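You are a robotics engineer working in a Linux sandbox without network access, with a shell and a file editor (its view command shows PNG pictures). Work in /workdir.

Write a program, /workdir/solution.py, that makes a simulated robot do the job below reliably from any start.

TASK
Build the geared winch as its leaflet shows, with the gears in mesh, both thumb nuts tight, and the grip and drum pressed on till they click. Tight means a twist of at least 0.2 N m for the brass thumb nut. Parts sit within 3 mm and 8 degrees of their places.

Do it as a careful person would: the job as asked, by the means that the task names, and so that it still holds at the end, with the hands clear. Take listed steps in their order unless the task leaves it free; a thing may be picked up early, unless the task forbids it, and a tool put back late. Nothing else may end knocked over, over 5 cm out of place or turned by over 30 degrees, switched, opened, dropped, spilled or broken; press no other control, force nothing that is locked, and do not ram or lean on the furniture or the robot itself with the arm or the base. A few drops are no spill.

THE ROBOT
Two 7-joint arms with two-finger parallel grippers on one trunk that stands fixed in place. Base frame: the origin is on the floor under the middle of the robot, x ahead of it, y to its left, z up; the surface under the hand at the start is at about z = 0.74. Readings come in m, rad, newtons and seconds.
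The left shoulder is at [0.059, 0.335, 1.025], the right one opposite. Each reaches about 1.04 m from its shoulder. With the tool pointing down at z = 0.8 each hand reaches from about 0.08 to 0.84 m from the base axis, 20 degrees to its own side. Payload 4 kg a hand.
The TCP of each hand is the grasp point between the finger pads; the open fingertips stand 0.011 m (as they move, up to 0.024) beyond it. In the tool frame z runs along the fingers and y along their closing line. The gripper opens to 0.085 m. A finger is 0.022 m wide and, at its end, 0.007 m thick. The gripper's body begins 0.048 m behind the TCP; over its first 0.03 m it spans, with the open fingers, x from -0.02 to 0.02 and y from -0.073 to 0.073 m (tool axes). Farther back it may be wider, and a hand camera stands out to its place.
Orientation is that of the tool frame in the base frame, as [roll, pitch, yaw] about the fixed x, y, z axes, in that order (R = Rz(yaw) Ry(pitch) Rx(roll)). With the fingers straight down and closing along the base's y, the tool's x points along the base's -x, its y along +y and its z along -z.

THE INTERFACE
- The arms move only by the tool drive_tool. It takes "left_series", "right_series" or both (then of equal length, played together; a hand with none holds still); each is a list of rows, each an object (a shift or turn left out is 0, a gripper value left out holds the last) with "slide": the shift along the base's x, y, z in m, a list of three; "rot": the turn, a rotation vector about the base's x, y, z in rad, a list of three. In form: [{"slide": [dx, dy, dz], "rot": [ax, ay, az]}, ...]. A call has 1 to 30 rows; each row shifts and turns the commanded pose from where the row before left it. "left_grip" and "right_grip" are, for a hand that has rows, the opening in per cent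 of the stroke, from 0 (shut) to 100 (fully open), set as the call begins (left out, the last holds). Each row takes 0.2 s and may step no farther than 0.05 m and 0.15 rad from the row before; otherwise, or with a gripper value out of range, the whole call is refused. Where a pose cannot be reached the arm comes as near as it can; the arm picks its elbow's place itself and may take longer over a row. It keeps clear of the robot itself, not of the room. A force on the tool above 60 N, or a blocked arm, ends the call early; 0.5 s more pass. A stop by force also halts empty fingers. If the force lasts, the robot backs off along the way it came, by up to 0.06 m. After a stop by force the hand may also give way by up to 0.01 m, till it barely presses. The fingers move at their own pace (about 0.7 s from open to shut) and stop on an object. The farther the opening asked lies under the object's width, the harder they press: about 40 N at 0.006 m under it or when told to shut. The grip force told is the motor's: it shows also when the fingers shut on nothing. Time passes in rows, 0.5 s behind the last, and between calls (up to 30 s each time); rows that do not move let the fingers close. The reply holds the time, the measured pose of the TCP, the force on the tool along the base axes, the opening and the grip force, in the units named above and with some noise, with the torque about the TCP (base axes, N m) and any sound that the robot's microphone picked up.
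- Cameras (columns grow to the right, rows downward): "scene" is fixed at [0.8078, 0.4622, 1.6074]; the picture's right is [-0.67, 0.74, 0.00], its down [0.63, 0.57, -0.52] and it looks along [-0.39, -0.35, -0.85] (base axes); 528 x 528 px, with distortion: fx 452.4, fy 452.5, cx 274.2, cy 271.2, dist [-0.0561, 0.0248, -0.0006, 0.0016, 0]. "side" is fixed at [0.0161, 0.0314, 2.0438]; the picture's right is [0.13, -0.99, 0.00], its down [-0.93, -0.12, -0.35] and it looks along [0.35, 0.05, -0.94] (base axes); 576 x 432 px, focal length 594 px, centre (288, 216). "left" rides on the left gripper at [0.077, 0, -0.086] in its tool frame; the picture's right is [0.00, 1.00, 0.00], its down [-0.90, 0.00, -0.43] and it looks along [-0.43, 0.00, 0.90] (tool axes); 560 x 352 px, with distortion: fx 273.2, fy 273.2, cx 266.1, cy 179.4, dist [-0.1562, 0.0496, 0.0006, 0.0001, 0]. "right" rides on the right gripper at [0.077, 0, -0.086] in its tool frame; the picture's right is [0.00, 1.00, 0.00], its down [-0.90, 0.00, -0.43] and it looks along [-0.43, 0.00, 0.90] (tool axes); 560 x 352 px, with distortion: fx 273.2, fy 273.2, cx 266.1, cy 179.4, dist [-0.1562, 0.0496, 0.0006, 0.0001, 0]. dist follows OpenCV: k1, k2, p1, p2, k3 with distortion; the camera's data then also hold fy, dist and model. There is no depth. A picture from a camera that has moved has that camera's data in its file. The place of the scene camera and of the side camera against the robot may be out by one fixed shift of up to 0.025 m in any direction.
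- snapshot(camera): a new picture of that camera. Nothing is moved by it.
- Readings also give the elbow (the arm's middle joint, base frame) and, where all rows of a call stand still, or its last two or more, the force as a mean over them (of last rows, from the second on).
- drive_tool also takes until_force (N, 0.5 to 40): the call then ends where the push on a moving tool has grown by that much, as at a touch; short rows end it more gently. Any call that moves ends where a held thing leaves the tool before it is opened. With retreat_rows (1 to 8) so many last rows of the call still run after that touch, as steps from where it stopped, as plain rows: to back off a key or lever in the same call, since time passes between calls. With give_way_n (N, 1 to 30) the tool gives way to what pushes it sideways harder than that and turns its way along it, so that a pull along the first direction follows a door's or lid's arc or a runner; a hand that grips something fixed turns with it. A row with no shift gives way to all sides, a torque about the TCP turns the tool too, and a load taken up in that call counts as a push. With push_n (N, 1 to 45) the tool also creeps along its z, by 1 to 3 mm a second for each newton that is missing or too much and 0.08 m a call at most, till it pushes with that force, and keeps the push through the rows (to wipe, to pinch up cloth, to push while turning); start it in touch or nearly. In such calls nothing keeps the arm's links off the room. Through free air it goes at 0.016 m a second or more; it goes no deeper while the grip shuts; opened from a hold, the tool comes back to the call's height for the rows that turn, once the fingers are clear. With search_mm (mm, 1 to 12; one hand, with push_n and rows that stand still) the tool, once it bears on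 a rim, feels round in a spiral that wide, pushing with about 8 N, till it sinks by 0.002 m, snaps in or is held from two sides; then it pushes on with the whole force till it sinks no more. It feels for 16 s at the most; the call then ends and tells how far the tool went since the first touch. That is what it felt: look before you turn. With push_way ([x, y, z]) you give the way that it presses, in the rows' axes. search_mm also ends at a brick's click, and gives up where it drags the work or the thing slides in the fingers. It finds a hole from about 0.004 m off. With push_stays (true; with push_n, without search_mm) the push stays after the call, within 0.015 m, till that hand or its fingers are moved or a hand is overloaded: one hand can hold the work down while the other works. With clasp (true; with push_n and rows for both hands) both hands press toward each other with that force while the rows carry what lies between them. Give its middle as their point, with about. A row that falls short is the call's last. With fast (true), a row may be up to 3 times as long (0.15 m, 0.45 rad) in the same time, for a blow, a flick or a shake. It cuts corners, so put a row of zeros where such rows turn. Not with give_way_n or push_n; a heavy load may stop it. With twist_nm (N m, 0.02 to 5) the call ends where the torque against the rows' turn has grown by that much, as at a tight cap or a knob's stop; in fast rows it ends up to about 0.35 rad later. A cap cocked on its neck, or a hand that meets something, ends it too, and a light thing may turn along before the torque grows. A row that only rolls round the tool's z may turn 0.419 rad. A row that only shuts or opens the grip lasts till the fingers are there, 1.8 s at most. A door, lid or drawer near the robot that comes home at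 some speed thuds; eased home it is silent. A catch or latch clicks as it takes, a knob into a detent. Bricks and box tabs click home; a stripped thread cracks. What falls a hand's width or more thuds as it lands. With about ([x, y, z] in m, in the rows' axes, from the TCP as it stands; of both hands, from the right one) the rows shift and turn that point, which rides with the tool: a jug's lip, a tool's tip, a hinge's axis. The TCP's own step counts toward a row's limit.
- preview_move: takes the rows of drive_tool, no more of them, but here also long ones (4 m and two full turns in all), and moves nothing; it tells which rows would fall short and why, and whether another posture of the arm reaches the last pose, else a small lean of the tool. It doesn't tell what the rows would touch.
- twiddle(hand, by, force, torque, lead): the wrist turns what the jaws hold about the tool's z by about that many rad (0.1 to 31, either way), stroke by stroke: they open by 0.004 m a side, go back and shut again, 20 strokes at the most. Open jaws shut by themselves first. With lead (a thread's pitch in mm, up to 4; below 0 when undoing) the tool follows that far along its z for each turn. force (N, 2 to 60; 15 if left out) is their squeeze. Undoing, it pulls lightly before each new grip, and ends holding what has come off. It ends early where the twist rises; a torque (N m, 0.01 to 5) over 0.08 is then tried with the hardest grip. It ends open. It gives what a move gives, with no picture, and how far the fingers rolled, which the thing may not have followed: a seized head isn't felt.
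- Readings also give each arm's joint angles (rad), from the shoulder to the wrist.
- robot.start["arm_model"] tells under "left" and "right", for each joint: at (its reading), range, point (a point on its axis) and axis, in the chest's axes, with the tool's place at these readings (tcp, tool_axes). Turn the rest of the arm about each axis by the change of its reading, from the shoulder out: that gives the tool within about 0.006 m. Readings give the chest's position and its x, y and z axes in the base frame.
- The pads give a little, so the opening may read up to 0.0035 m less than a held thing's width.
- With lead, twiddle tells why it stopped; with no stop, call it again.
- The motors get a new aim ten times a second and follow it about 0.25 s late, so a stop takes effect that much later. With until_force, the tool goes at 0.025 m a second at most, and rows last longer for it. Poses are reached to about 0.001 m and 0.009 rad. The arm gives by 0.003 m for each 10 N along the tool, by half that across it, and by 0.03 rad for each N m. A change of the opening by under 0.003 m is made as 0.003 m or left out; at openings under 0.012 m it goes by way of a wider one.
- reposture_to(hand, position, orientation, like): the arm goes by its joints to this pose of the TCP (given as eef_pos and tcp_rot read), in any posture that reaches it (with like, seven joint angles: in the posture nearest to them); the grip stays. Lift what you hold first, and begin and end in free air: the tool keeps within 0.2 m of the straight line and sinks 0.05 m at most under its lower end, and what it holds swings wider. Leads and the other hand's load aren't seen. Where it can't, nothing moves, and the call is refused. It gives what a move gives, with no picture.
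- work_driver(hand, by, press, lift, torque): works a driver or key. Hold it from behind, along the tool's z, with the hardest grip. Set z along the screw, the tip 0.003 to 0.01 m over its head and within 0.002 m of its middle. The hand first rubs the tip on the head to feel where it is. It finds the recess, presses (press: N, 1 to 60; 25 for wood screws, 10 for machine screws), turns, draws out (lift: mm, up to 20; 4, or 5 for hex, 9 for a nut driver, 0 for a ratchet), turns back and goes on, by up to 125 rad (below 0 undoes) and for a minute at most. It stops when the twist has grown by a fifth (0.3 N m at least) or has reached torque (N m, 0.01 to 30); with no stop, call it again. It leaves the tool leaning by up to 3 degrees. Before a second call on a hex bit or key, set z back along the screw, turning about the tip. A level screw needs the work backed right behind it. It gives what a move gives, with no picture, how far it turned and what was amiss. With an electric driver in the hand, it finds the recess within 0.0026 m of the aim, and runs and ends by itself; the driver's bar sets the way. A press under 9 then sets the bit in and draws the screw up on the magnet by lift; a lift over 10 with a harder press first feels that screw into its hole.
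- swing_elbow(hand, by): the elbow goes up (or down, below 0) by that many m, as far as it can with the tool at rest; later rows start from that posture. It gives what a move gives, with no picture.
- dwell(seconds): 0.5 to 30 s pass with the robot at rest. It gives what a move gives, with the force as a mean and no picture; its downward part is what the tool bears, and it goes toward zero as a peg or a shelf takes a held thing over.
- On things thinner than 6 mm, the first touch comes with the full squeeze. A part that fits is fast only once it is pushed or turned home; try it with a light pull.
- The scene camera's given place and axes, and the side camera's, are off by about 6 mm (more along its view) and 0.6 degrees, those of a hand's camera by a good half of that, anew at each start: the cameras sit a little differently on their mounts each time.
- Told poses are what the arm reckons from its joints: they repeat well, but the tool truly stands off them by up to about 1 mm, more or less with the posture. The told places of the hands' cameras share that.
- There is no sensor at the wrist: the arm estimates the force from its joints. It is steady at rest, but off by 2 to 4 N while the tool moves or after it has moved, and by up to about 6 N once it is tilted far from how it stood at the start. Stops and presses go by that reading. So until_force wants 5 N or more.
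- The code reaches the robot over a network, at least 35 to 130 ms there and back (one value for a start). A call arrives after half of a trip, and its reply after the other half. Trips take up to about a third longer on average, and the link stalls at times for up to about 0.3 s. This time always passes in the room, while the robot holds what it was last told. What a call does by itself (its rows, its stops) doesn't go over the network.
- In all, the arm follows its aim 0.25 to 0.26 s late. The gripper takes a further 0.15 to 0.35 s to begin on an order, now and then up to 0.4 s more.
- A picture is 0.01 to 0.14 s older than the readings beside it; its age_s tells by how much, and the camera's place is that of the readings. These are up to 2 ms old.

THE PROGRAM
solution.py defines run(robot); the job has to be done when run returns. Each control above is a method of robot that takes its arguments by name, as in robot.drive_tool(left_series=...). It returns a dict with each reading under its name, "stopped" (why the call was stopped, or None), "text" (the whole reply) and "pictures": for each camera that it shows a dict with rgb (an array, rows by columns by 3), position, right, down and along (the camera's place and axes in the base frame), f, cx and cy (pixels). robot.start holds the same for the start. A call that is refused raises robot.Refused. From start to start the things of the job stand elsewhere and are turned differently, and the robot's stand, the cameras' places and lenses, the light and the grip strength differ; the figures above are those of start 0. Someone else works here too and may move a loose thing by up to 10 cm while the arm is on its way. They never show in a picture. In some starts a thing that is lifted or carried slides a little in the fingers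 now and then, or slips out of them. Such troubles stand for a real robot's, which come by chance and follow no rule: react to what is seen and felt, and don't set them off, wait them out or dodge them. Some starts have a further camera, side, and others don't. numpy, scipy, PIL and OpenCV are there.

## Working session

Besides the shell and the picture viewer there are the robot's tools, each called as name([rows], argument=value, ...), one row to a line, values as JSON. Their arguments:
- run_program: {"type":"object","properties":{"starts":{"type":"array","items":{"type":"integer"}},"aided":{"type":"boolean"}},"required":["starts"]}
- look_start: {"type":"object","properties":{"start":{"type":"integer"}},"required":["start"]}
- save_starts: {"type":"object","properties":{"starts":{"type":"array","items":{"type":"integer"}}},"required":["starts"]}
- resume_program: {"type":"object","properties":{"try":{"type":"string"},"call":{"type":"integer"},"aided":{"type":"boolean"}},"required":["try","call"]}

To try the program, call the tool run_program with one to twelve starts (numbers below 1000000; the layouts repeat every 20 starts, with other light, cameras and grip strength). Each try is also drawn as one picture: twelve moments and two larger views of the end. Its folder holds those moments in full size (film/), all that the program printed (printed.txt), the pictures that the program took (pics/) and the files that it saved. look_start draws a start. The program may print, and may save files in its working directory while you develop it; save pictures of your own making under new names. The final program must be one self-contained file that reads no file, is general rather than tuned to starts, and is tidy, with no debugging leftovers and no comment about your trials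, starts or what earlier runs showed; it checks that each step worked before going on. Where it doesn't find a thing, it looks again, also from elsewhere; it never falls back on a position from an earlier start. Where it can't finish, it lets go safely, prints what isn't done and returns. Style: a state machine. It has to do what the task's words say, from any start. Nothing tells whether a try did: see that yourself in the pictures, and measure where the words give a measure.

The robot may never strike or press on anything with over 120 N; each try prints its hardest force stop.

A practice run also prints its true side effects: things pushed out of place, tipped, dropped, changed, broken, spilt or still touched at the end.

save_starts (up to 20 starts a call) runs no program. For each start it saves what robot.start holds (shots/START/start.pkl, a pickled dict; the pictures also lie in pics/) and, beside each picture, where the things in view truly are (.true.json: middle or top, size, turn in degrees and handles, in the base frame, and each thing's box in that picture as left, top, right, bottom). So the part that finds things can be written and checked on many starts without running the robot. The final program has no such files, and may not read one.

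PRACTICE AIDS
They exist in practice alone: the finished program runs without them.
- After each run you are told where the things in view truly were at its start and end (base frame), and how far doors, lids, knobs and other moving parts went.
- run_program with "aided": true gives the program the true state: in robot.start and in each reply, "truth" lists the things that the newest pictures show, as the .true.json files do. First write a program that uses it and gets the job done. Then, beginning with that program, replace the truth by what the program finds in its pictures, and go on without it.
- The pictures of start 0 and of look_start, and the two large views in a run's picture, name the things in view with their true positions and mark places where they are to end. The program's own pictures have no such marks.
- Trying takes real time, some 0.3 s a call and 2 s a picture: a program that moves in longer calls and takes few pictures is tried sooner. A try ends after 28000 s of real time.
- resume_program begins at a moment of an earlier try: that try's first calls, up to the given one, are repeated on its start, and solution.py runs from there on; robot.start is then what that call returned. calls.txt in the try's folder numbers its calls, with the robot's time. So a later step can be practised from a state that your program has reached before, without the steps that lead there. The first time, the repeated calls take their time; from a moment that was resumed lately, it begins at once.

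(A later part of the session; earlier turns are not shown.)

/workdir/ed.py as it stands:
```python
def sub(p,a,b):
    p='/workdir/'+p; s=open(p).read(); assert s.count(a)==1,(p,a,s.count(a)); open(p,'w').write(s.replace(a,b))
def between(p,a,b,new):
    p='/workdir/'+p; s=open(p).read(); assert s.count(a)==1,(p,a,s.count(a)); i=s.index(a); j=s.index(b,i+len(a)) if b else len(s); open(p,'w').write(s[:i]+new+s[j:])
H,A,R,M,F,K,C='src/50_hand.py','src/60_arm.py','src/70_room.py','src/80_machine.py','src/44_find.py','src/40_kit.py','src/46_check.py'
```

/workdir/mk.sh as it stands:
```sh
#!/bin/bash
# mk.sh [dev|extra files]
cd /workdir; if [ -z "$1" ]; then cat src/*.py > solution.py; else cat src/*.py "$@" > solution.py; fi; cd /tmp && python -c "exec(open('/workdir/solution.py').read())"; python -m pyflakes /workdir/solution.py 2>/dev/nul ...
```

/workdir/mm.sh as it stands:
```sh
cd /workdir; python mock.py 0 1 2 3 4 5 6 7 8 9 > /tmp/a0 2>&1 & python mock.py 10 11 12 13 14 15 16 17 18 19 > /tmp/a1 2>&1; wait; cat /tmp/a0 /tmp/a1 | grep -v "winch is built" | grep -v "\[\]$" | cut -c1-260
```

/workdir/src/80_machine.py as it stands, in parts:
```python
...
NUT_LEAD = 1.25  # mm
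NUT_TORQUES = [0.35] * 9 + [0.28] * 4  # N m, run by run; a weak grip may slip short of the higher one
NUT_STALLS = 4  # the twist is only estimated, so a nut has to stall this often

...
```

resume_program(try="027_start229", call=413, aided=true)

```text
start 229: the program ran to its end; ended at 1420 s after 358 calls; force stops 0; side effects: none; picture: runs/031_start229/film.png
truly, at the start (base frame, m): steel axle middle [0.36, 0.181, 0.768], turned -90.0 degrees; steel axle middle [0.36, 0.147, 0.768], turned -90.0 degrees; steel axle middle [0.36, 0.113, 0.768], turned -90.0 degrees; steel axle middle [0.36, 0.079, 0.768], turned -90.0 degrees; short spacer middle [0.305, 0.236, 0.753], turned 33.0 degrees; tall spacer middle [0.503, 0.254, 0.758], turned 11.0 degrees; red drive pinion middle [0.573, -0.123, 0.774], turned 36.0 degrees; green double gear middle [0.518, -0.37, 0.757], turned -48.0 degrees; blue double gear middle [0.333, -0.38, 0.757], turned -35.0 degrees; yellow output gear middle [0.288, -0.118, 0.764], turned 32.0 degrees; bridge pillar middle [0.574, 0.093, 0.763], turned -131.0 degrees; bridge pillar middle [0.527, 0.312, 0.749], turned 1.0 degrees; winch bridge middle [0.365, -0.085, 0.761], turned -90.0 degrees; brass thumb nut middle [0.285, 0.162, 0.749], turned -24.0 degrees; brass thumb nut middle [0.525, 0.138, 0.755], turned -121.0 degrees; red drive grip middle [0.417, 0.009, 0.757], turned -107.0 degrees
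truly, at the end (base frame, m): short spacer middle [0.495, -0.103, 0.767], turned 33.0 degrees; tall spacer middle [0.494, -0.14, 0.772], turned 10.0 degrees; red drive pinion middle [0.495, -0.03, 0.788], turned 30.0 degrees; green double gear middle [0.495, -0.067, 0.771], turned -45.0 degrees; blue double gear middle [0.495, -0.103, 0.78], turned -37.0 degrees; yellow output gear middle [0.495, -0.14, 0.797], turned 124.0 degrees; bridge pillar middle [0.494, 0.015, 0.777], turned -131.0 degrees; bridge pillar middle [0.495, -0.185, 0.777], turned -144.0 degrees; winch bridge middle [0.494, -0.085, 0.795], turned -90.0 degrees; brass thumb nut middle [0.285, 0.162, 0.748], turned -23.0 degrees; brass thumb nut middle [0.495, 0.015, 0.805], turned -143.0 degrees; red drive grip middle [0.417, 0.009, 0.757], turned -107.0 degrees; yellow winding drum middle [0.509, -0.445, 0.76], turned -105.0 degrees; winch base middle [0.495, -0.085, 0.78], turned -90.0 degrees; winch parts board middle [0.45, -0.085, 0.751], turned -90.0 degrees; winch leaflet middle [0.773, -0.029, 0.873], turned -75.0 degrees
0 96.0 ['fingers rolled: 15.01']
0 95.0 ['fingers rolled: 12.566']
1 223.0 ['fingers rolled: 10.088']
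2 219.0 ['fingers rolled: 0.367']
3 216.0 ['fingers rolled: 0.035']
4 215.0 ['fingers rolled: 0.017']
grip 47.1
undo 219:-0.44(14) 225:-0.49(7) 231:-0.33(9) 237:-0.24(6) 243:-0.10(9) 249:-0.13(7) 255:-0.14(8) 261:-0.06(8) 267:-0.06(7) 273:-0.05(9)
redo 219:0.45(9) 225:0.38(12) 231:0.16(9) 237:0.06(9) 243:0.00(8) 249:-0.05(7) 255:-0.06(9) 261:-0.11(8) 267:-0.13(7) 273:-0.10(6)
217.0 []
```

```bash
cd /workdir; cat > e1.py <<'E'
from ed import *
sub(M,'NUT_TORQUES = [0.35] * 9 + [0.28] * 4','NUT_TORQUES = [0.35] * 7 + [0.28] * 4')
sub(M,'NUT_STALLS = 4','NUT_STALLS = 3')
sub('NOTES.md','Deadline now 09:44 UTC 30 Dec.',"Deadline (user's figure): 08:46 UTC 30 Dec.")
E
PYTHONPATH=. python e1.py; awk 'length>120{print FILENAME":"FNR}' src/*.py; bash mk.sh; rm -rf src_bak8; cp -r src src_bak8; cp solution.py final_v2.py; timeout 560 bash mm.sh > /dev/null; grep -c 'winch is built' /tmp/a0 /tmp/a1; cmp solution.py final_v2.py && echo final-build-in-place; diff src_bak7/80_machine.py src/80_machine.py
```

```text
/tmp/a0:10
/tmp/a1:10
final-build-in-place
10,11c10,12
< NUT_TORQUE = 0.35
< NUT_LEAD = 1.25
---
> NUT_LEAD = 1.25  # mm
> NUT_TORQUES = [0.35] * 7 + [0.28] * 4  # N m, run by run; a weak grip may slip short of the higher one
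> NUT_STALLS = 3  # the twist is only estimated, so a nut has to stall this often
185a187
>         skew = (0, 20, -20)[self.setbacks % 3]
191c193,194
<                                                         back, yaw * arm.side, pitch) for y, back, yaw, pitch in shots])
---
>                                                         back, (yaw + skew) * arm.side, pitch)
>                                     for y, back, yaw, pitch in shots])
416c419
<         """Run the nut down until a further turn at full torque no longer moves it."""
---
>         """Run the nut down until it stalls the wrist again and again."""
419,420c422,423
<         arm = self.arm
<         for _ in range(7):
---
>         arm, stalls = self.arm, 0
>         for torque in NUT_TORQUES:
422,425c425,427
<             reply = self.robot.twiddle(hand=arm.hand, by=31, force=20, torque=NUT_TORQUE, lead=NUT_LEAD)
<             arm.note(reply)
<             rolled = re.search(r"fingers rolled: (-?[\d.]+)", reply["text"])
<             if "torque" in (reply["stopped"] or "") and rolled and float(rolled[1]) < 0.3:
---
>             arm.note(self.robot.twiddle(hand=arm.hand, by=31, force=20, torque=torque, lead=NUT_LEAD))
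>             stalls += "torque" in (arm.reply["stopped"] or "")
>             if stalls == NUT_STALLS:
```

```bash
cd /workdir && cmp solution.py final_v2.py && echo same && wc solution.py && ls runs | tail -5
```

```text
same
 1958 11699 94247 solution.py
027_start229
028_start228
029_start228
030_start228
031_start229
```

run_program(starts=[226,230,231,232,233,234,235,236,237,238])

```text
start 226: the program ran to its end; ended at 1724 s after 548 calls; force stops 0; side effects: none; picture: runs/032_start226/film.png
truly, at the start (base frame, m): steel axle middle [0.46, 0.331, 0.768], turned -90.0 degrees; steel axle middle [0.46, 0.297, 0.768], turned -90.0 degrees; steel axle middle [0.46, 0.263, 0.768], turned -90.0 degrees; steel axle middle [0.46, 0.229, 0.768], turned -90.0 degrees; short spacer middle [0.592, 0.297, 0.753], turned 51.0 degrees; tall spacer middle [0.426, 0.055, 0.758], turned -41.0 degrees; red drive pinion middle [0.644, -0.258, 0.774], turned 57.0 degrees; green double gear middle [0.679, -0.132, 0.757], turned 87.0 degrees; blue double gear middle [0.585, -0.137, 0.757], turned -36.0 degrees; yellow output gear middle [0.487, -0.27, 0.765], turned -46.0 degrees; bridge pillar middle [0.644, 0.456, 0.754], turned 36.0 degrees; bridge pillar middle [0.665, 0.283, 0.763], turned -70.0 degrees; winch bridge middle [0.465, 0.065, 0.761], turned -90.0 degrees; brass thumb nut middle [0.594, 0.363, 0.755], turned 77.0 degrees; brass thumb nut middle [0.7, 0.205, 0.755], turned 77.0 degrees; red drive grip middle [0.389, -0.161, 0.755], turned 60.0 degrees
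truly, at the end (base frame, m): steel axle middle [0.595, 0.01, 0.771], turned 90.0 degrees; steel axle middle [0.595, 0.047, 0.771], turned 90.0 degrees; steel axle middle [0.595, 0.084, 0.771], turned 90.0 degrees; steel axle middle [0.595, 0.12, 0.771], turned 93.0 degrees; short spacer middle [0.595, 0.047, 0.767], turned 52.0 degrees; tall spacer middle [0.595, 0.01, 0.772], turned 50.0 degrees; red drive pinion middle [0.595, 0.12, 0.788], turned 133.0 degrees; green double gear middle [0.595, 0.084, 0.771], turned 83.0 degrees; blue double gear middle [0.595, 0.047, 0.78], turned -41.0 degrees; yellow output gear middle [0.596, 0.01, 0.797], turned -10.0 degrees; bridge pillar middle [0.596, -0.035, 0.777], turned 36.0 degrees; bridge pillar middle [0.596, 0.165, 0.777], turned -70.0 degrees; winch bridge middle [0.595, 0.066, 0.795], turned -90.0 degrees; brass thumb nut middle [0.595, -0.035, 0.805], turned 57.0 degrees; brass thumb nut middle [0.595, 0.165, 0.805], turned 59.0 degrees; red drive grip middle [0.595, 0.12, 0.813], turned -66.0 degrees
The winch is built.

start 230: the program ran to its end; ended at 1919 s after 597 calls; force stops 0; side effects: none; picture: runs/032_start230/film.png
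truly, at the start (base frame, m): steel axle middle [0.41, 0.181, 0.768], turned -90.0 degrees; steel axle middle [0.41, 0.147, 0.768], turned -90.0 degrees; steel axle middle [0.41, 0.113, 0.768], turned -90.0 degrees; steel axle middle [0.41, 0.079, 0.768], turned -90.0 degrees; short spacer middle [0.367, 0.022, 0.753], turned -21.0 degrees; tall spacer middle [0.539, 0.261, 0.758], turned 67.0 degrees; red drive pinion middle [0.633, -0.164, 0.774], turned -60.0 degrees; green double gear middle [0.592, -0.439, 0.757], turned 163.0 degrees; blue double gear middle [0.377, -0.279, 0.757], turned -109.0 degrees; yellow output gear middle [0.472, -0.299, 0.765], turned -46.0 degrees; bridge pillar middle [0.674, 0.18, 0.749], turned 82.0 degrees; bridge pillar middle [0.619, 0.309, 0.754], turned -47.0 degrees; winch bridge middle [0.415, -0.085, 0.761], turned -90.0 degrees; brass thumb nut middle [0.472, 0.263, 0.755], turned 167.0 degrees; brass thumb nut middle [0.652, 0.257, 0.755], turned 28.0 degrees; red drive grip middle [0.527, -0.418, 0.757], turned -110.0 degrees
truly, at the end (base frame, m): steel axle middle [0.545, -0.14, 0.771], turned -91.0 degrees; steel axle middle [0.545, -0.104, 0.771], turned -91.0 degrees; steel axle middle [0.545, -0.067, 0.771], turned -90.0 degrees; steel axle middle [0.545, -0.03, 0.771], turned -90.0 degrees; short spacer middle [0.545, -0.104, 0.767], turned -82.0 degrees; tall spacer middle [0.545, -0.14, 0.772], turned 67.0 degrees; red drive pinion middle [0.546, -0.03, 0.788], turned -59.0 degrees; green double gear middle [0.545, -0.067, 0.771], turned 164.0 degrees; blue double gear middle [0.545, -0.103, 0.78], turned -112.0 degrees; yellow output gear middle [0.545, -0.14, 0.797], turned -49.0 degrees; bridge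 pillar middle [0.545, 0.015, 0.777], turned 180.0 degrees; bridge pillar middle [0.545, -0.185, 0.777], turned -48.0 degrees; winch bridge middle [0.545, -0.086, 0.795], turned 90.0 degrees; brass thumb nut middle [0.546, 0.015, 0.805], turned 146.0 degrees; brass thumb nut middle [0.545, -0.185, 0.805], turned 6.0 degrees; red drive grip middle [0.546, -0.03, 0.813], turned -110.0 degrees
PICK: the fingers did not get the pillar
The winch is built.

start 231: the program ran to its end; ended at 1940 s after 606 calls; force stops 0; side effects: none; picture: runs/032_start231/film.png
truly, at the start (base frame, m): steel axle middle [0.31, 0.181, 0.768], turned -90.0 degrees; steel axle middle [0.31, 0.147, 0.768], turned -90.0 degrees; steel axle middle [0.31, 0.113, 0.768], turned -90.0 degrees; steel axle middle [0.31, 0.079, 0.768], turned -90.0 degrees; short spacer middle [0.411, 0.219, 0.753], turned -158.0 degrees; tall spacer middle [0.343, 0.101, 0.758], turned -14.0 degrees; red drive pinion middle [0.516, -0.223, 0.774], turned 94.0 degrees; green double gear middle [0.61, -0.368, 0.748], turned -10.0 degrees; blue double gear middle [0.381, -0.266, 0.757], turned 25.0 degrees; yellow output gear middle [0.226, -0.08, 0.761], turned -47.0 degrees; bridge pillar middle [0.5, 0.136, 0.763], turned -153.0 degrees; bridge pillar middle [0.532, 0.065, 0.763], turned -151.0 degrees; winch bridge middle [0.315, -0.085, 0.761], turned -90.0 degrees; brass thumb nut middle [0.397, 0.308, 0.752], turned -179.0 degrees; brass thumb nut middle [0.516, 0.192, 0.755], turned 149.0 degrees; red drive grip middle [0.454, -0.32, 0.757], turned 121.0 degrees
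truly, at the end (base frame, m): steel axle middle [0.445, -0.139, 0.771], turned 89.0 degrees; steel axle middle [0.445, -0.103, 0.771], turned 87.0 degrees; steel axle middle [0.445, -0.066, 0.771], turned -74.0 degrees; steel axle middle [0.445, -0.03, 0.771], turned -172.0 degrees; short spacer middle [0.445, -0.103, 0.767], turned -160.0 degrees; tall spacer middle [0.445, -0.139, 0.772], turned -103.0 degrees; red drive pinion middle [0.445, -0.029, 0.788], turned 67.0 degrees; green double gear middle [0.445, -0.066, 0.771], turned -2.0 degrees; blue double gear middle [0.446, -0.103, 0.78], turned 4.0 degrees; yellow output gear middle [0.446, -0.139, 0.797], turned -154.0 degrees; bridge pillar middle [0.445, -0.185, 0.777], turned -153.0 degrees; bridge pillar middle [0.446, 0.015, 0.777], turned -151.0 degrees; winch bridge middle [0.445, -0.085, 0.795], turned -90.0 degrees; brass thumb nut middle [0.445, -0.185, 0.805], turned 30.0 degrees; brass thumb nut middle [0.445, 0.015, 0.805], turned 132.0 degrees; red drive grip middle [0.445, -0.029, 0.813], turned 122.0 degrees
CARRY: the axle has left the fingers
The winch is built.

start 232: the program ran to its end; ended at 1910 s after 592 calls; force stops 0; side effects: none; picture: runs/032_start232/film.png
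truly, at the start (base frame, m): steel axle middle [0.46, 0.181, 0.768], turned -90.0 degrees; steel axle middle [0.46, 0.147, 0.768], turned -90.0 degrees; steel axle middle [0.46, 0.113, 0.768], turned -90.0 degrees; steel axle middle [0.46, 0.079, 0.768], turned -90.0 degrees; short spacer middle [0.503, 0.31, 0.748], turned 180.0 degrees; tall spacer middle [0.403, 0.247, 0.758], turned 131.0 degrees; red drive pinion middle [0.673, -0.199, 0.774], turned 82.0 degrees; green double gear middle [0.721, -0.375, 0.754], turned -115.0 degrees; blue double gear middle [0.387, -0.288, 0.755], turned -95.0 degrees; yellow output gear middle [0.378, -0.387, 0.761], turned -125.0 degrees; bridge pillar middle [0.679, 0.127, 0.763], turned 74.0 degrees; bridge pillar middle [0.667, -0.069, 0.763], turned -31.0 degrees; winch bridge middle [0.465, -0.085, 0.761], turned -90.0 degrees; brass thumb nut middle [0.398, 0.075, 0.755], turned -135.0 degrees; brass thumb nut middle [0.7, 0.177, 0.755], turned -147.0 degrees; red drive grip middle [0.41, -0.019, 0.757], turned 19.0 degrees
truly, at the end (base frame, m): steel axle middle [0.595, -0.14, 0.771], turned -91.0 degrees; short spacer middle [0.594, -0.103, 0.767], turned 107.0 degrees; tall spacer middle [0.595, -0.14, 0.772], turned 160.0 degrees; red drive pinion middle [0.595, -0.03, 0.788], turned 135.0 degrees; green double gear middle [0.595, -0.066, 0.771], turned -37.0 degrees; blue double gear middle [0.594, -0.103, 0.78], turned -10.0 degrees; yellow output gear middle [0.595, -0.139, 0.797], turned 156.0 degrees; bridge pillar middle [0.594, -0.185, 0.777], turned 74.0 degrees; bridge pillar middle [0.595, 0.015, 0.777], turned -31.0 degrees; winch bridge middle [0.595, -0.085, 0.795], turned -90.0 degrees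; brass thumb nut middle [0.594, -0.185, 0.805], turned -157.0 degrees; brass thumb nut middle [0.595, 0.015, 0.805], turned -169.0 degrees; red drive grip middle [0.595, -0.03, 0.813], turned 63.0 degrees; yellow winding drum middle [0.595, -0.139, 0.816], turned 162.0 degrees
The winch is built.

start 233: the program ran to its end; ended at 1791 s after 555 calls; force stops 0; side effects: none; picture: runs/032_start233/film.png
truly, at the start (base frame, m): steel axle middle [0.46, 0.231, 0.768], turned -90.0 degrees; steel axle middle [0.46, 0.197, 0.768], turned -90.0 degrees; steel axle middle [0.46, 0.163, 0.768], turned -90.0 degrees; steel axle middle [0.46, 0.129, 0.768], turned -90.0 degrees; short spacer middle [0.513, 0.085, 0.753], turned -104.0 degrees; tall spacer middle [0.415, 0.277, 0.758], turned -24.0 degrees; red drive pinion middle [0.697, 0.022, 0.774], turned -89.0 degrees; green double gear middle [0.678, -0.209, 0.757], turned 142.0 degrees; blue double gear middle [0.522, -0.344, 0.757], turned 76.0 degrees; yellow output gear middle [0.612, -0.333, 0.765], turned 106.0 degrees; bridge pillar middle [0.646, 0.246, 0.763], turned -92.0 degrees; bridge pillar middle [0.667, 0.06, 0.763], turned -99.0 degrees; winch bridge middle [0.465, -0.035, 0.761], turned -90.0 degrees; brass thumb nut middle [0.532, 0.342, 0.755], turned -74.0 degrees; brass thumb nut middle [0.697, 0.24, 0.755], turned -104.0 degrees; red drive grip middle [0.399, 0.003, 0.757], turned -86.0 degrees
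truly, at the end (base frame, m): steel axle middle [0.596, -0.089, 0.771], turned 90.0 degrees; steel axle middle [0.595, -0.053, 0.771], turned 91.0 degrees; steel axle middle [0.595, -0.016, 0.771], turned 91.0 degrees; steel axle middle [0.595, 0.021, 0.771], turned 93.0 degrees; short spacer middle [0.595, -0.053, 0.767], turned -44.0 degrees; tall spacer middle [0.596, -0.089, 0.772], turned -18.0 degrees; red drive pinion middle [0.595, 0.021, 0.788], turned -91.0 degrees; green double gear middle [0.595, -0.016, 0.771], turned 136.0 degrees; blue double gear middle [0.595, -0.052, 0.78], turned 83.0 degrees; yellow output gear middle [0.596, -0.089, 0.797], turned 110.0 degrees; bridge pillar middle [0.596, -0.135, 0.777], turned -91.0 degrees; bridge pillar middle [0.595, 0.066, 0.777], turned -174.0 degrees; winch bridge middle [0.595, -0.034, 0.795], turned 90.0 degrees; brass thumb nut middle [0.596, -0.134, 0.805], turned -99.0 degrees; brass thumb nut middle [0.595, 0.066, 0.805], turned -121.0 degrees; red drive grip middle [0.595, 0.021, 0.813], turned -85.0 degrees
PICK: the bridge has left the fingers
The winch is built.

start 234: the program ran to its end; ended at 1772 s after 540 calls; force stops 0; side effects: none; picture: runs/032_start234/film.png
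truly, at the start (base frame, m): steel axle middle [0.41, 0.381, 0.768], turned -90.0 degrees; steel axle middle [0.41, 0.347, 0.768], turned -90.0 degrees; steel axle middle [0.41, 0.313, 0.768], turned -90.0 degrees; steel axle middle [0.41, 0.279, 0.768], turned -90.0 degrees; short spacer middle [0.469, 0.474, 0.753], turned 70.0 degrees; tall spacer middle [0.366, 0.435, 0.758], turned -169.0 degrees; red drive pinion middle [0.621, -0.071, 0.774], turned -54.0 degrees; green double gear middle [0.625, 0.134, 0.757], turned -95.0 degrees; blue double gear middle [0.562, -0.238, 0.757], turned 106.0 degrees; yellow output gear middle [0.361, -0.225, 0.765], turned 103.0 degrees; bridge pillar middle [0.63, 0.018, 0.763], turned 9.0 degrees; bridge pillar middle [0.632, 0.263, 0.763], turned 112.0 degrees; winch bridge middle [0.415, 0.115, 0.761], turned -90.0 degrees; brass thumb nut middle [0.348, 0.269, 0.755], turned -129.0 degrees; brass thumb nut middle [0.662, 0.501, 0.749], turned 66.0 degrees; red drive grip middle [0.477, -0.04, 0.757], turned -101.0 degrees
truly, at the end (base frame, m): steel axle middle [0.545, 0.06, 0.771], turned 92.0 degrees; steel axle middle [0.545, 0.096, 0.771], turned 91.0 degrees; steel axle middle [0.545, 0.133, 0.771], turned 90.0 degrees; steel axle middle [0.545, 0.17, 0.771], turned 109.0 degrees; short spacer middle [0.545, 0.097, 0.767], turned 70.0 degrees; tall spacer middle [0.546, 0.06, 0.772], turned -168.0 degrees; red drive pinion middle [0.545, 0.17, 0.788], turned -47.0 degrees; green double gear middle [0.546, 0.133, 0.771], turned -110.0 degrees; blue double gear middle [0.545, 0.097, 0.78], turned 98.0 degrees; yellow output gear middle [0.546, 0.06, 0.797], turned 72.0 degrees; bridge pillar middle [0.545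, 0.014, 0.777], turned 20.0 degrees; bridge pillar middle [0.545, 0.214, 0.777], turned 118.0 degrees; winch bridge middle [0.545, 0.114, 0.795], turned -90.0 degrees; brass thumb nut middle [0.545, 0.215, 0.805], turned 151.0 degrees; brass thumb nut middle [0.545, 0.015, 0.805], turned -88.0 degrees; red drive grip middle [0.545, 0.17, 0.813], turned -101.0 degrees
The winch is built.

start 235: the program ran to its end; ended at 1959 s after 613 calls; force stops 0; side effects: none; picture: runs/032_start235/film.png
truly, at the start (base frame, m): steel axle middle [0.41, 0.281, 0.768], turned -90.0 degrees; steel axle middle [0.41, 0.247, 0.768], turned -90.0 degrees; steel axle middle [0.41, 0.213, 0.768], turned -90.0 degrees; steel axle middle [0.41, 0.179, 0.768], turned -90.0 degrees; short spacer middle [0.362, 0.243, 0.753], turned 115.0 degrees; tall spacer middle [0.445, 0.241, 0.758], turned -170.0 degrees; red drive pinion middle [0.622, 0.127, 0.774], turned -2.0 degrees; green double gear middle [0.639, -0.108, 0.757], turned -109.0 degrees; blue double gear middle [0.336, 0.083, 0.755], turned 83.0 degrees; yellow output gear middle [0.418, -0.311, 0.765], turned 107.0 degrees; bridge pillar middle [0.652, 0.376, 0.763], turned 0.0 degrees; bridge pillar middle [0.638, 0.277, 0.763], turned 176.0 degrees; winch bridge middle [0.415, 0.015, 0.761], turned -90.0 degrees; brass thumb nut middle [0.531, 0.403, 0.751], turned 25.0 degrees; brass thumb nut middle [0.706, 0.298, 0.746], turned 118.0 degrees; red drive grip middle [0.428, -0.195, 0.757], turned -116.0 degrees
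truly, at the end (base frame, m): short spacer middle [0.544, -0.002, 0.767], turned 115.0 degrees; tall spacer middle [0.544, -0.039, 0.772], turned -167.0 degrees; red drive pinion middle [0.544, 0.071, 0.788], turned -1.0 degrees; green double gear middle [0.544, 0.035, 0.771], turned -104.0 degrees; blue double gear middle [0.544, -0.002, 0.78], turned -159.0 degrees; yellow output gear middle [0.544, -0.038, 0.797], turned 109.0 degrees; bridge pillar middle [0.544, -0.084, 0.777], turned -1.0 degrees; bridge pillar middle [0.544, 0.116, 0.777], turned 176.0 degrees; winch bridge middle [0.543, 0.016, 0.795], turned 90.0 degrees; brass thumb nut middle [0.544, -0.084, 0.805], turned -27.0 degrees; brass thumb nut middle [0.544, 0.116, 0.805], turned 101.0 degrees; red drive grip middle [0.544, 0.071, 0.813], turned -116.0 degrees; yellow winding drum middle [0.544, -0.038, 0.816], turned 109.0 degrees
PICK: the fingers did not get the tall spacer
The winch is built.

start 236: the program ran to its end; ended at 1837 s after 562 calls; force stops 0; side effects: none; picture: runs/032_start236/film.png
truly, at the start (base frame, m): steel axle middle [0.31, 0.281, 0.768], turned -90.0 degrees; steel axle middle [0.31, 0.247, 0.768], turned -90.0 degrees; steel axle middle [0.31, 0.213, 0.768], turned -90.0 degrees; steel axle middle [0.31, 0.179, 0.768], turned -90.0 degrees; short spacer middle [0.231, 0.291, 0.748], turned 94.0 degrees; tall spacer middle [0.364, 0.049, 0.758], turned 153.0 degrees; red drive pinion middle [0.493, -0.299, 0.774], turned 8.0 degrees; green double gear middle [0.576, -0.296, 0.753], turned 28.0 degrees; blue double gear middle [0.247, 0.006, 0.757], turned 152.0 degrees; yellow output gear middle [0.411, -0.3, 0.765], turned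 93.0 degrees; bridge pillar middle [0.532, 0.241, 0.763], turned -55.0 degrees; bridge pillar middle [0.55, 0.147, 0.763], turned 116.0 degrees; winch bridge middle [0.315, 0.015, 0.761], turned -90.0 degrees; brass thumb nut middle [0.238, 0.161, 0.751], turned 140.0 degrees; brass thumb nut middle [0.497, 0.173, 0.755], turned -51.0 degrees; red drive grip middle [0.355, -0.173, 0.757], turned 59.0 degrees
truly, at the end (base frame, m): short spacer middle [0.445, -0.003, 0.767], turned 38.0 degrees; tall spacer middle [0.445, -0.04, 0.772], turned 154.0 degrees; red drive pinion middle [0.445, 0.07, 0.788], turned 32.0 degrees; green double gear middle [0.445, 0.034, 0.771], turned 105.0 degrees; blue double gear middle [0.445, -0.003, 0.78], turned 173.0 degrees; yellow output gear middle [0.445, -0.039, 0.797], turned 110.0 degrees; bridge pillar middle [0.445, -0.085, 0.777], turned -55.0 degrees; bridge pillar middle [0.445, 0.115, 0.777], turned 116.0 degrees; winch bridge middle [0.445, 0.015, 0.795], turned -90.0 degrees; brass thumb nut middle [0.445, -0.085, 0.805], turned -108.0 degrees; brass thumb nut middle [0.445, 0.115, 0.805], turned -65.0 degrees; red drive grip middle [0.445, 0.07, 0.813], turned 59.0 degrees; yellow winding drum middle [0.445, -0.039, 0.816], turned -87.0 degrees
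The winch is built.

start 237: the program ran to its end; ended at 1960 s after 623 calls; force stops 0; side effects: none; picture: runs/032_start237/film.png
truly, at the start (base frame, m): steel axle middle [0.36, 0.381, 0.768], turned -90.0 degrees; steel axle middle [0.36, 0.347, 0.768], turned -90.0 degrees; steel axle middle [0.36, 0.313, 0.768], turned -90.0 degrees; steel axle middle [0.36, 0.279, 0.768], turned -90.0 degrees; short spacer middle [0.4, 0.357, 0.753], turned 163.0 degrees; tall spacer middle [0.324, 0.347, 0.758], turned 155.0 degrees; red drive pinion middle [0.518, -0.219, 0.774], turned 126.0 degrees; green double gear middle [0.518, -0.064, 0.757], turned 97.0 degrees; blue double gear middle [0.426, -0.177, 0.757], turned -140.0 degrees; yellow output gear middle [0.331, -0.208, 0.765], turned -74.0 degrees; bridge pillar middle [0.531, 0.41, 0.763], turned 15.0 degrees; bridge pillar middle [0.57, 0.3, 0.763], turned -65.0 degrees; winch bridge middle [0.365, 0.115, 0.761], turned -90.0 degrees; brass thumb nut middle [0.481, 0.358, 0.755], turned 31.0 degrees; brass thumb nut middle [0.58, 0.431, 0.755], turned -164.0 degrees; red drive grip middle [0.286, 0.063, 0.754], turned -92.0 degrees
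truly, at the end (base frame, m): short spacer middle [0.495, 0.097, 0.767], turned 73.0 degrees; tall spacer middle [0.495, 0.06, 0.772], turned 65.0 degrees; red drive pinion middle [0.495, 0.17, 0.788], turned -165.0 degrees; green double gear middle [0.495, 0.134, 0.771], turned 112.0 degrees; blue double gear middle [0.495, 0.097, 0.78], turned -131.0 degrees; yellow output gear middle [0.495, 0.06, 0.797], turned -40.0 degrees; bridge pillar middle [0.495, 0.015, 0.777], turned 21.0 degrees; bridge pillar middle [0.494, 0.215, 0.777], turned -65.0 degrees; winch bridge middle [0.495, 0.115, 0.795], turned -90.0 degrees; brass thumb nut middle [0.495, 0.215, 0.805], turned 14.0 degrees; brass thumb nut middle [0.495, 0.015, 0.805], turned 178.0 degrees; red drive grip middle [0.495, 0.17, 0.813], turned 29.0 degrees; yellow winding drum middle [0.495, 0.06, 0.816], turned -178.0 degrees; winch parts board middle [0.45, 0.115, 0.751], turned -90.0 degrees; winch base middle [0.495, 0.115, 0.78], turned -90.0 degrees
PICK: the axle has left the fingers
CARRY: the pillar has left the fingers
The winch is built.

start 238: the program ran to its end; ended at 1836 s after 586 calls; force stops 0; side effects: none; picture: runs/032_start238/film.png
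truly, at the start (base frame, m): steel axle middle [0.41, 0.331, 0.768], turned -90.0 degrees; steel axle middle [0.41, 0.297, 0.768], turned -90.0 degrees; steel axle middle [0.41, 0.263, 0.768], turned -90.0 degrees; steel axle middle [0.41, 0.229, 0.768], turned -90.0 degrees; short spacer middle [0.377, 0.193, 0.753], turned 12.0 degrees; tall spacer middle [0.443, 0.406, 0.758], turned -163.0 degrees; red drive pinion middle [0.638, -0.075, 0.774], turned 40.0 degrees; green double gear middle [0.638, -0.255, 0.757], turned -117.0 degrees; blue double gear middle [0.49, -0.276, 0.757], turned 53.0 degrees; yellow output gear middle [0.374, -0.288, 0.765], turned -170.0 degrees; bridge pillar middle [0.633, 0.172, 0.763], turned -84.0 degrees; bridge pillar middle [0.598, 0.223, 0.763], turned 104.0 degrees; winch bridge middle [0.415, 0.065, 0.761], turned -90.0 degrees; brass thumb nut middle [0.509, 0.402, 0.755], turned 135.0 degrees; brass thumb nut middle [0.6, 0.278, 0.755], turned 9.0 degrees; red drive grip middle [0.461, 0.005, 0.757], turned -19.0 degrees
truly, at the end (base frame, m): short spacer middle [0.545, 0.047, 0.767], turned -77.0 degrees; tall spacer middle [0.545, 0.01, 0.772], turned -162.0 degrees; red drive pinion middle [0.545, 0.12, 0.788], turned 46.0 degrees; green double gear middle [0.545, 0.084, 0.771], turned -113.0 degrees; blue double gear middle [0.545, 0.047, 0.78], turned 43.0 degrees; yellow output gear middle [0.546, 0.011, 0.797], turned -169.0 degrees; bridge pillar middle [0.545, -0.034, 0.777], turned -84.0 degrees; bridge pillar middle [0.545, 0.165, 0.777], turned 104.0 degrees; winch bridge middle [0.545, 0.065, 0.795], turned -90.0 degrees; brass thumb nut middle [0.545, -0.035, 0.805], turned 112.0 degrees; brass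 thumb nut middle [0.545, 0.165, 0.805], turned -11.0 degrees; red drive grip middle [0.545, 0.12, 0.813], turned 26.0 degrees; yellow winding drum middle [0.546, 0.011, 0.816], turned -15.0 degrees; winch parts board middle [0.5, 0.065, 0.751], turned -90.0 degrees
PICK: the fingers did not get the blue double gear
The winch is built.
```

```bash
cd /workdir && cat > mont.py <<'E'
import sys,glob,cv2,numpy as np
run=sys.argv[1]; ims=[]
for s in sys.argv[2:]:
    fs=sorted(glob.glob(f'runs/{run}_start{s}/pics/*.png'))
    f=fs[-2]
    im=cv2.imread(f)
    im=cv2.resize(im,(560,352))
    cv2.putText(im,s+' '+f.split('/')[-1],(5,20),0,0.6,(0,0,255),2)
    ims.append(im)
while len(ims)%3: ims.append(np.zeros_like(ims[0]))
cv2.imwrite('v/a.png',np.vstack([np.hstack(ims[i:i+3]) for i in range(0,len(ims),3)]))
E
python mont.py 032 226 230 231 233 234 232; for s in 226 230 231 232 233 234 235 236 237 238; do echo "== $s"; tail -4 runs/032_start$s/printed.txt; done
```

```text
== 226
The winch is built.
== 230
PICK: the fingers did not get the pillar
The winch is built.
== 231
CARRY: the axle has left the fingers
The winch is built.
== 232
The winch is built.
== 233
PICK: the bridge has left the fingers
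The winch is built.
== 234
The winch is built.
== 235
PICK: the fingers did not get the tall spacer
The winch is built.
== 236
The winch is built.
== 237
PICK: the axle has left the fingers
CARRY: the pillar has left the fingers
The winch is built.
== 238
PICK: the fingers did not get the blue double gear
The winch is built.
```

View /workdir/v/a.png

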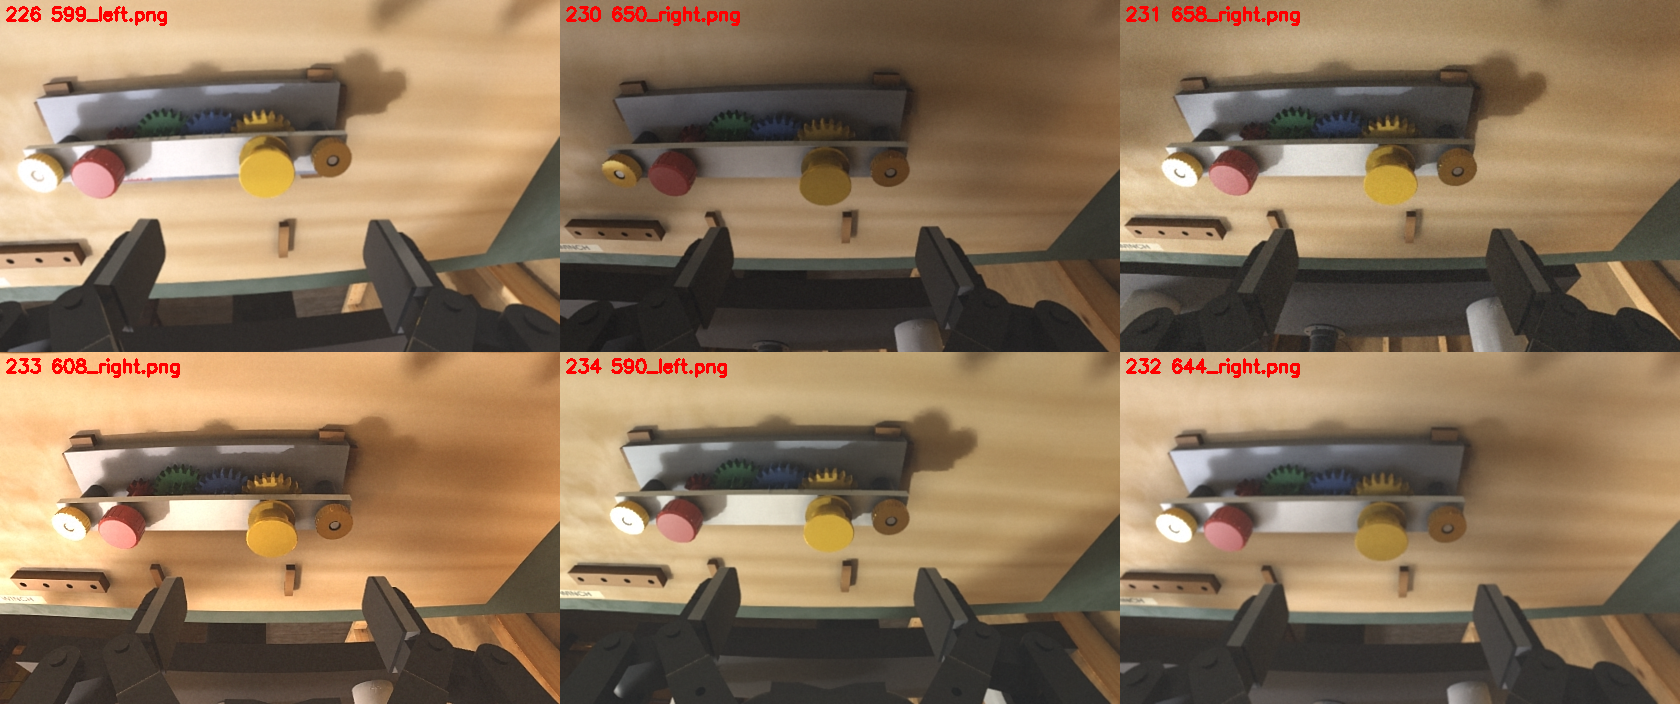

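```bash
cd /workdir; ls runs/032_start230 | head; grep -c -i click runs/032_start*/calls.txt; tail -3 runs/032_start230/calls.txt | cut -c1-300
```

```text
calls.txt
film
film.png
pics
printed.txt
solution.py
runs/032_start226/calls.txt:0
runs/032_start230/calls.txt:0
runs/032_start231/calls.txt:0
runs/032_start232/calls.txt:0
runs/032_start233/calls.txt:0
runs/032_start234/calls.txt:0
runs/032_start235/calls.txt:0
runs/032_start236/calls.txt:0
runs/032_start237/calls.txt:0
runs/032_start238/calls.txt:0
595 1910.8 s snapshot
596 1913.6 s drive_tool
597 1919.1 s reposture_to
```

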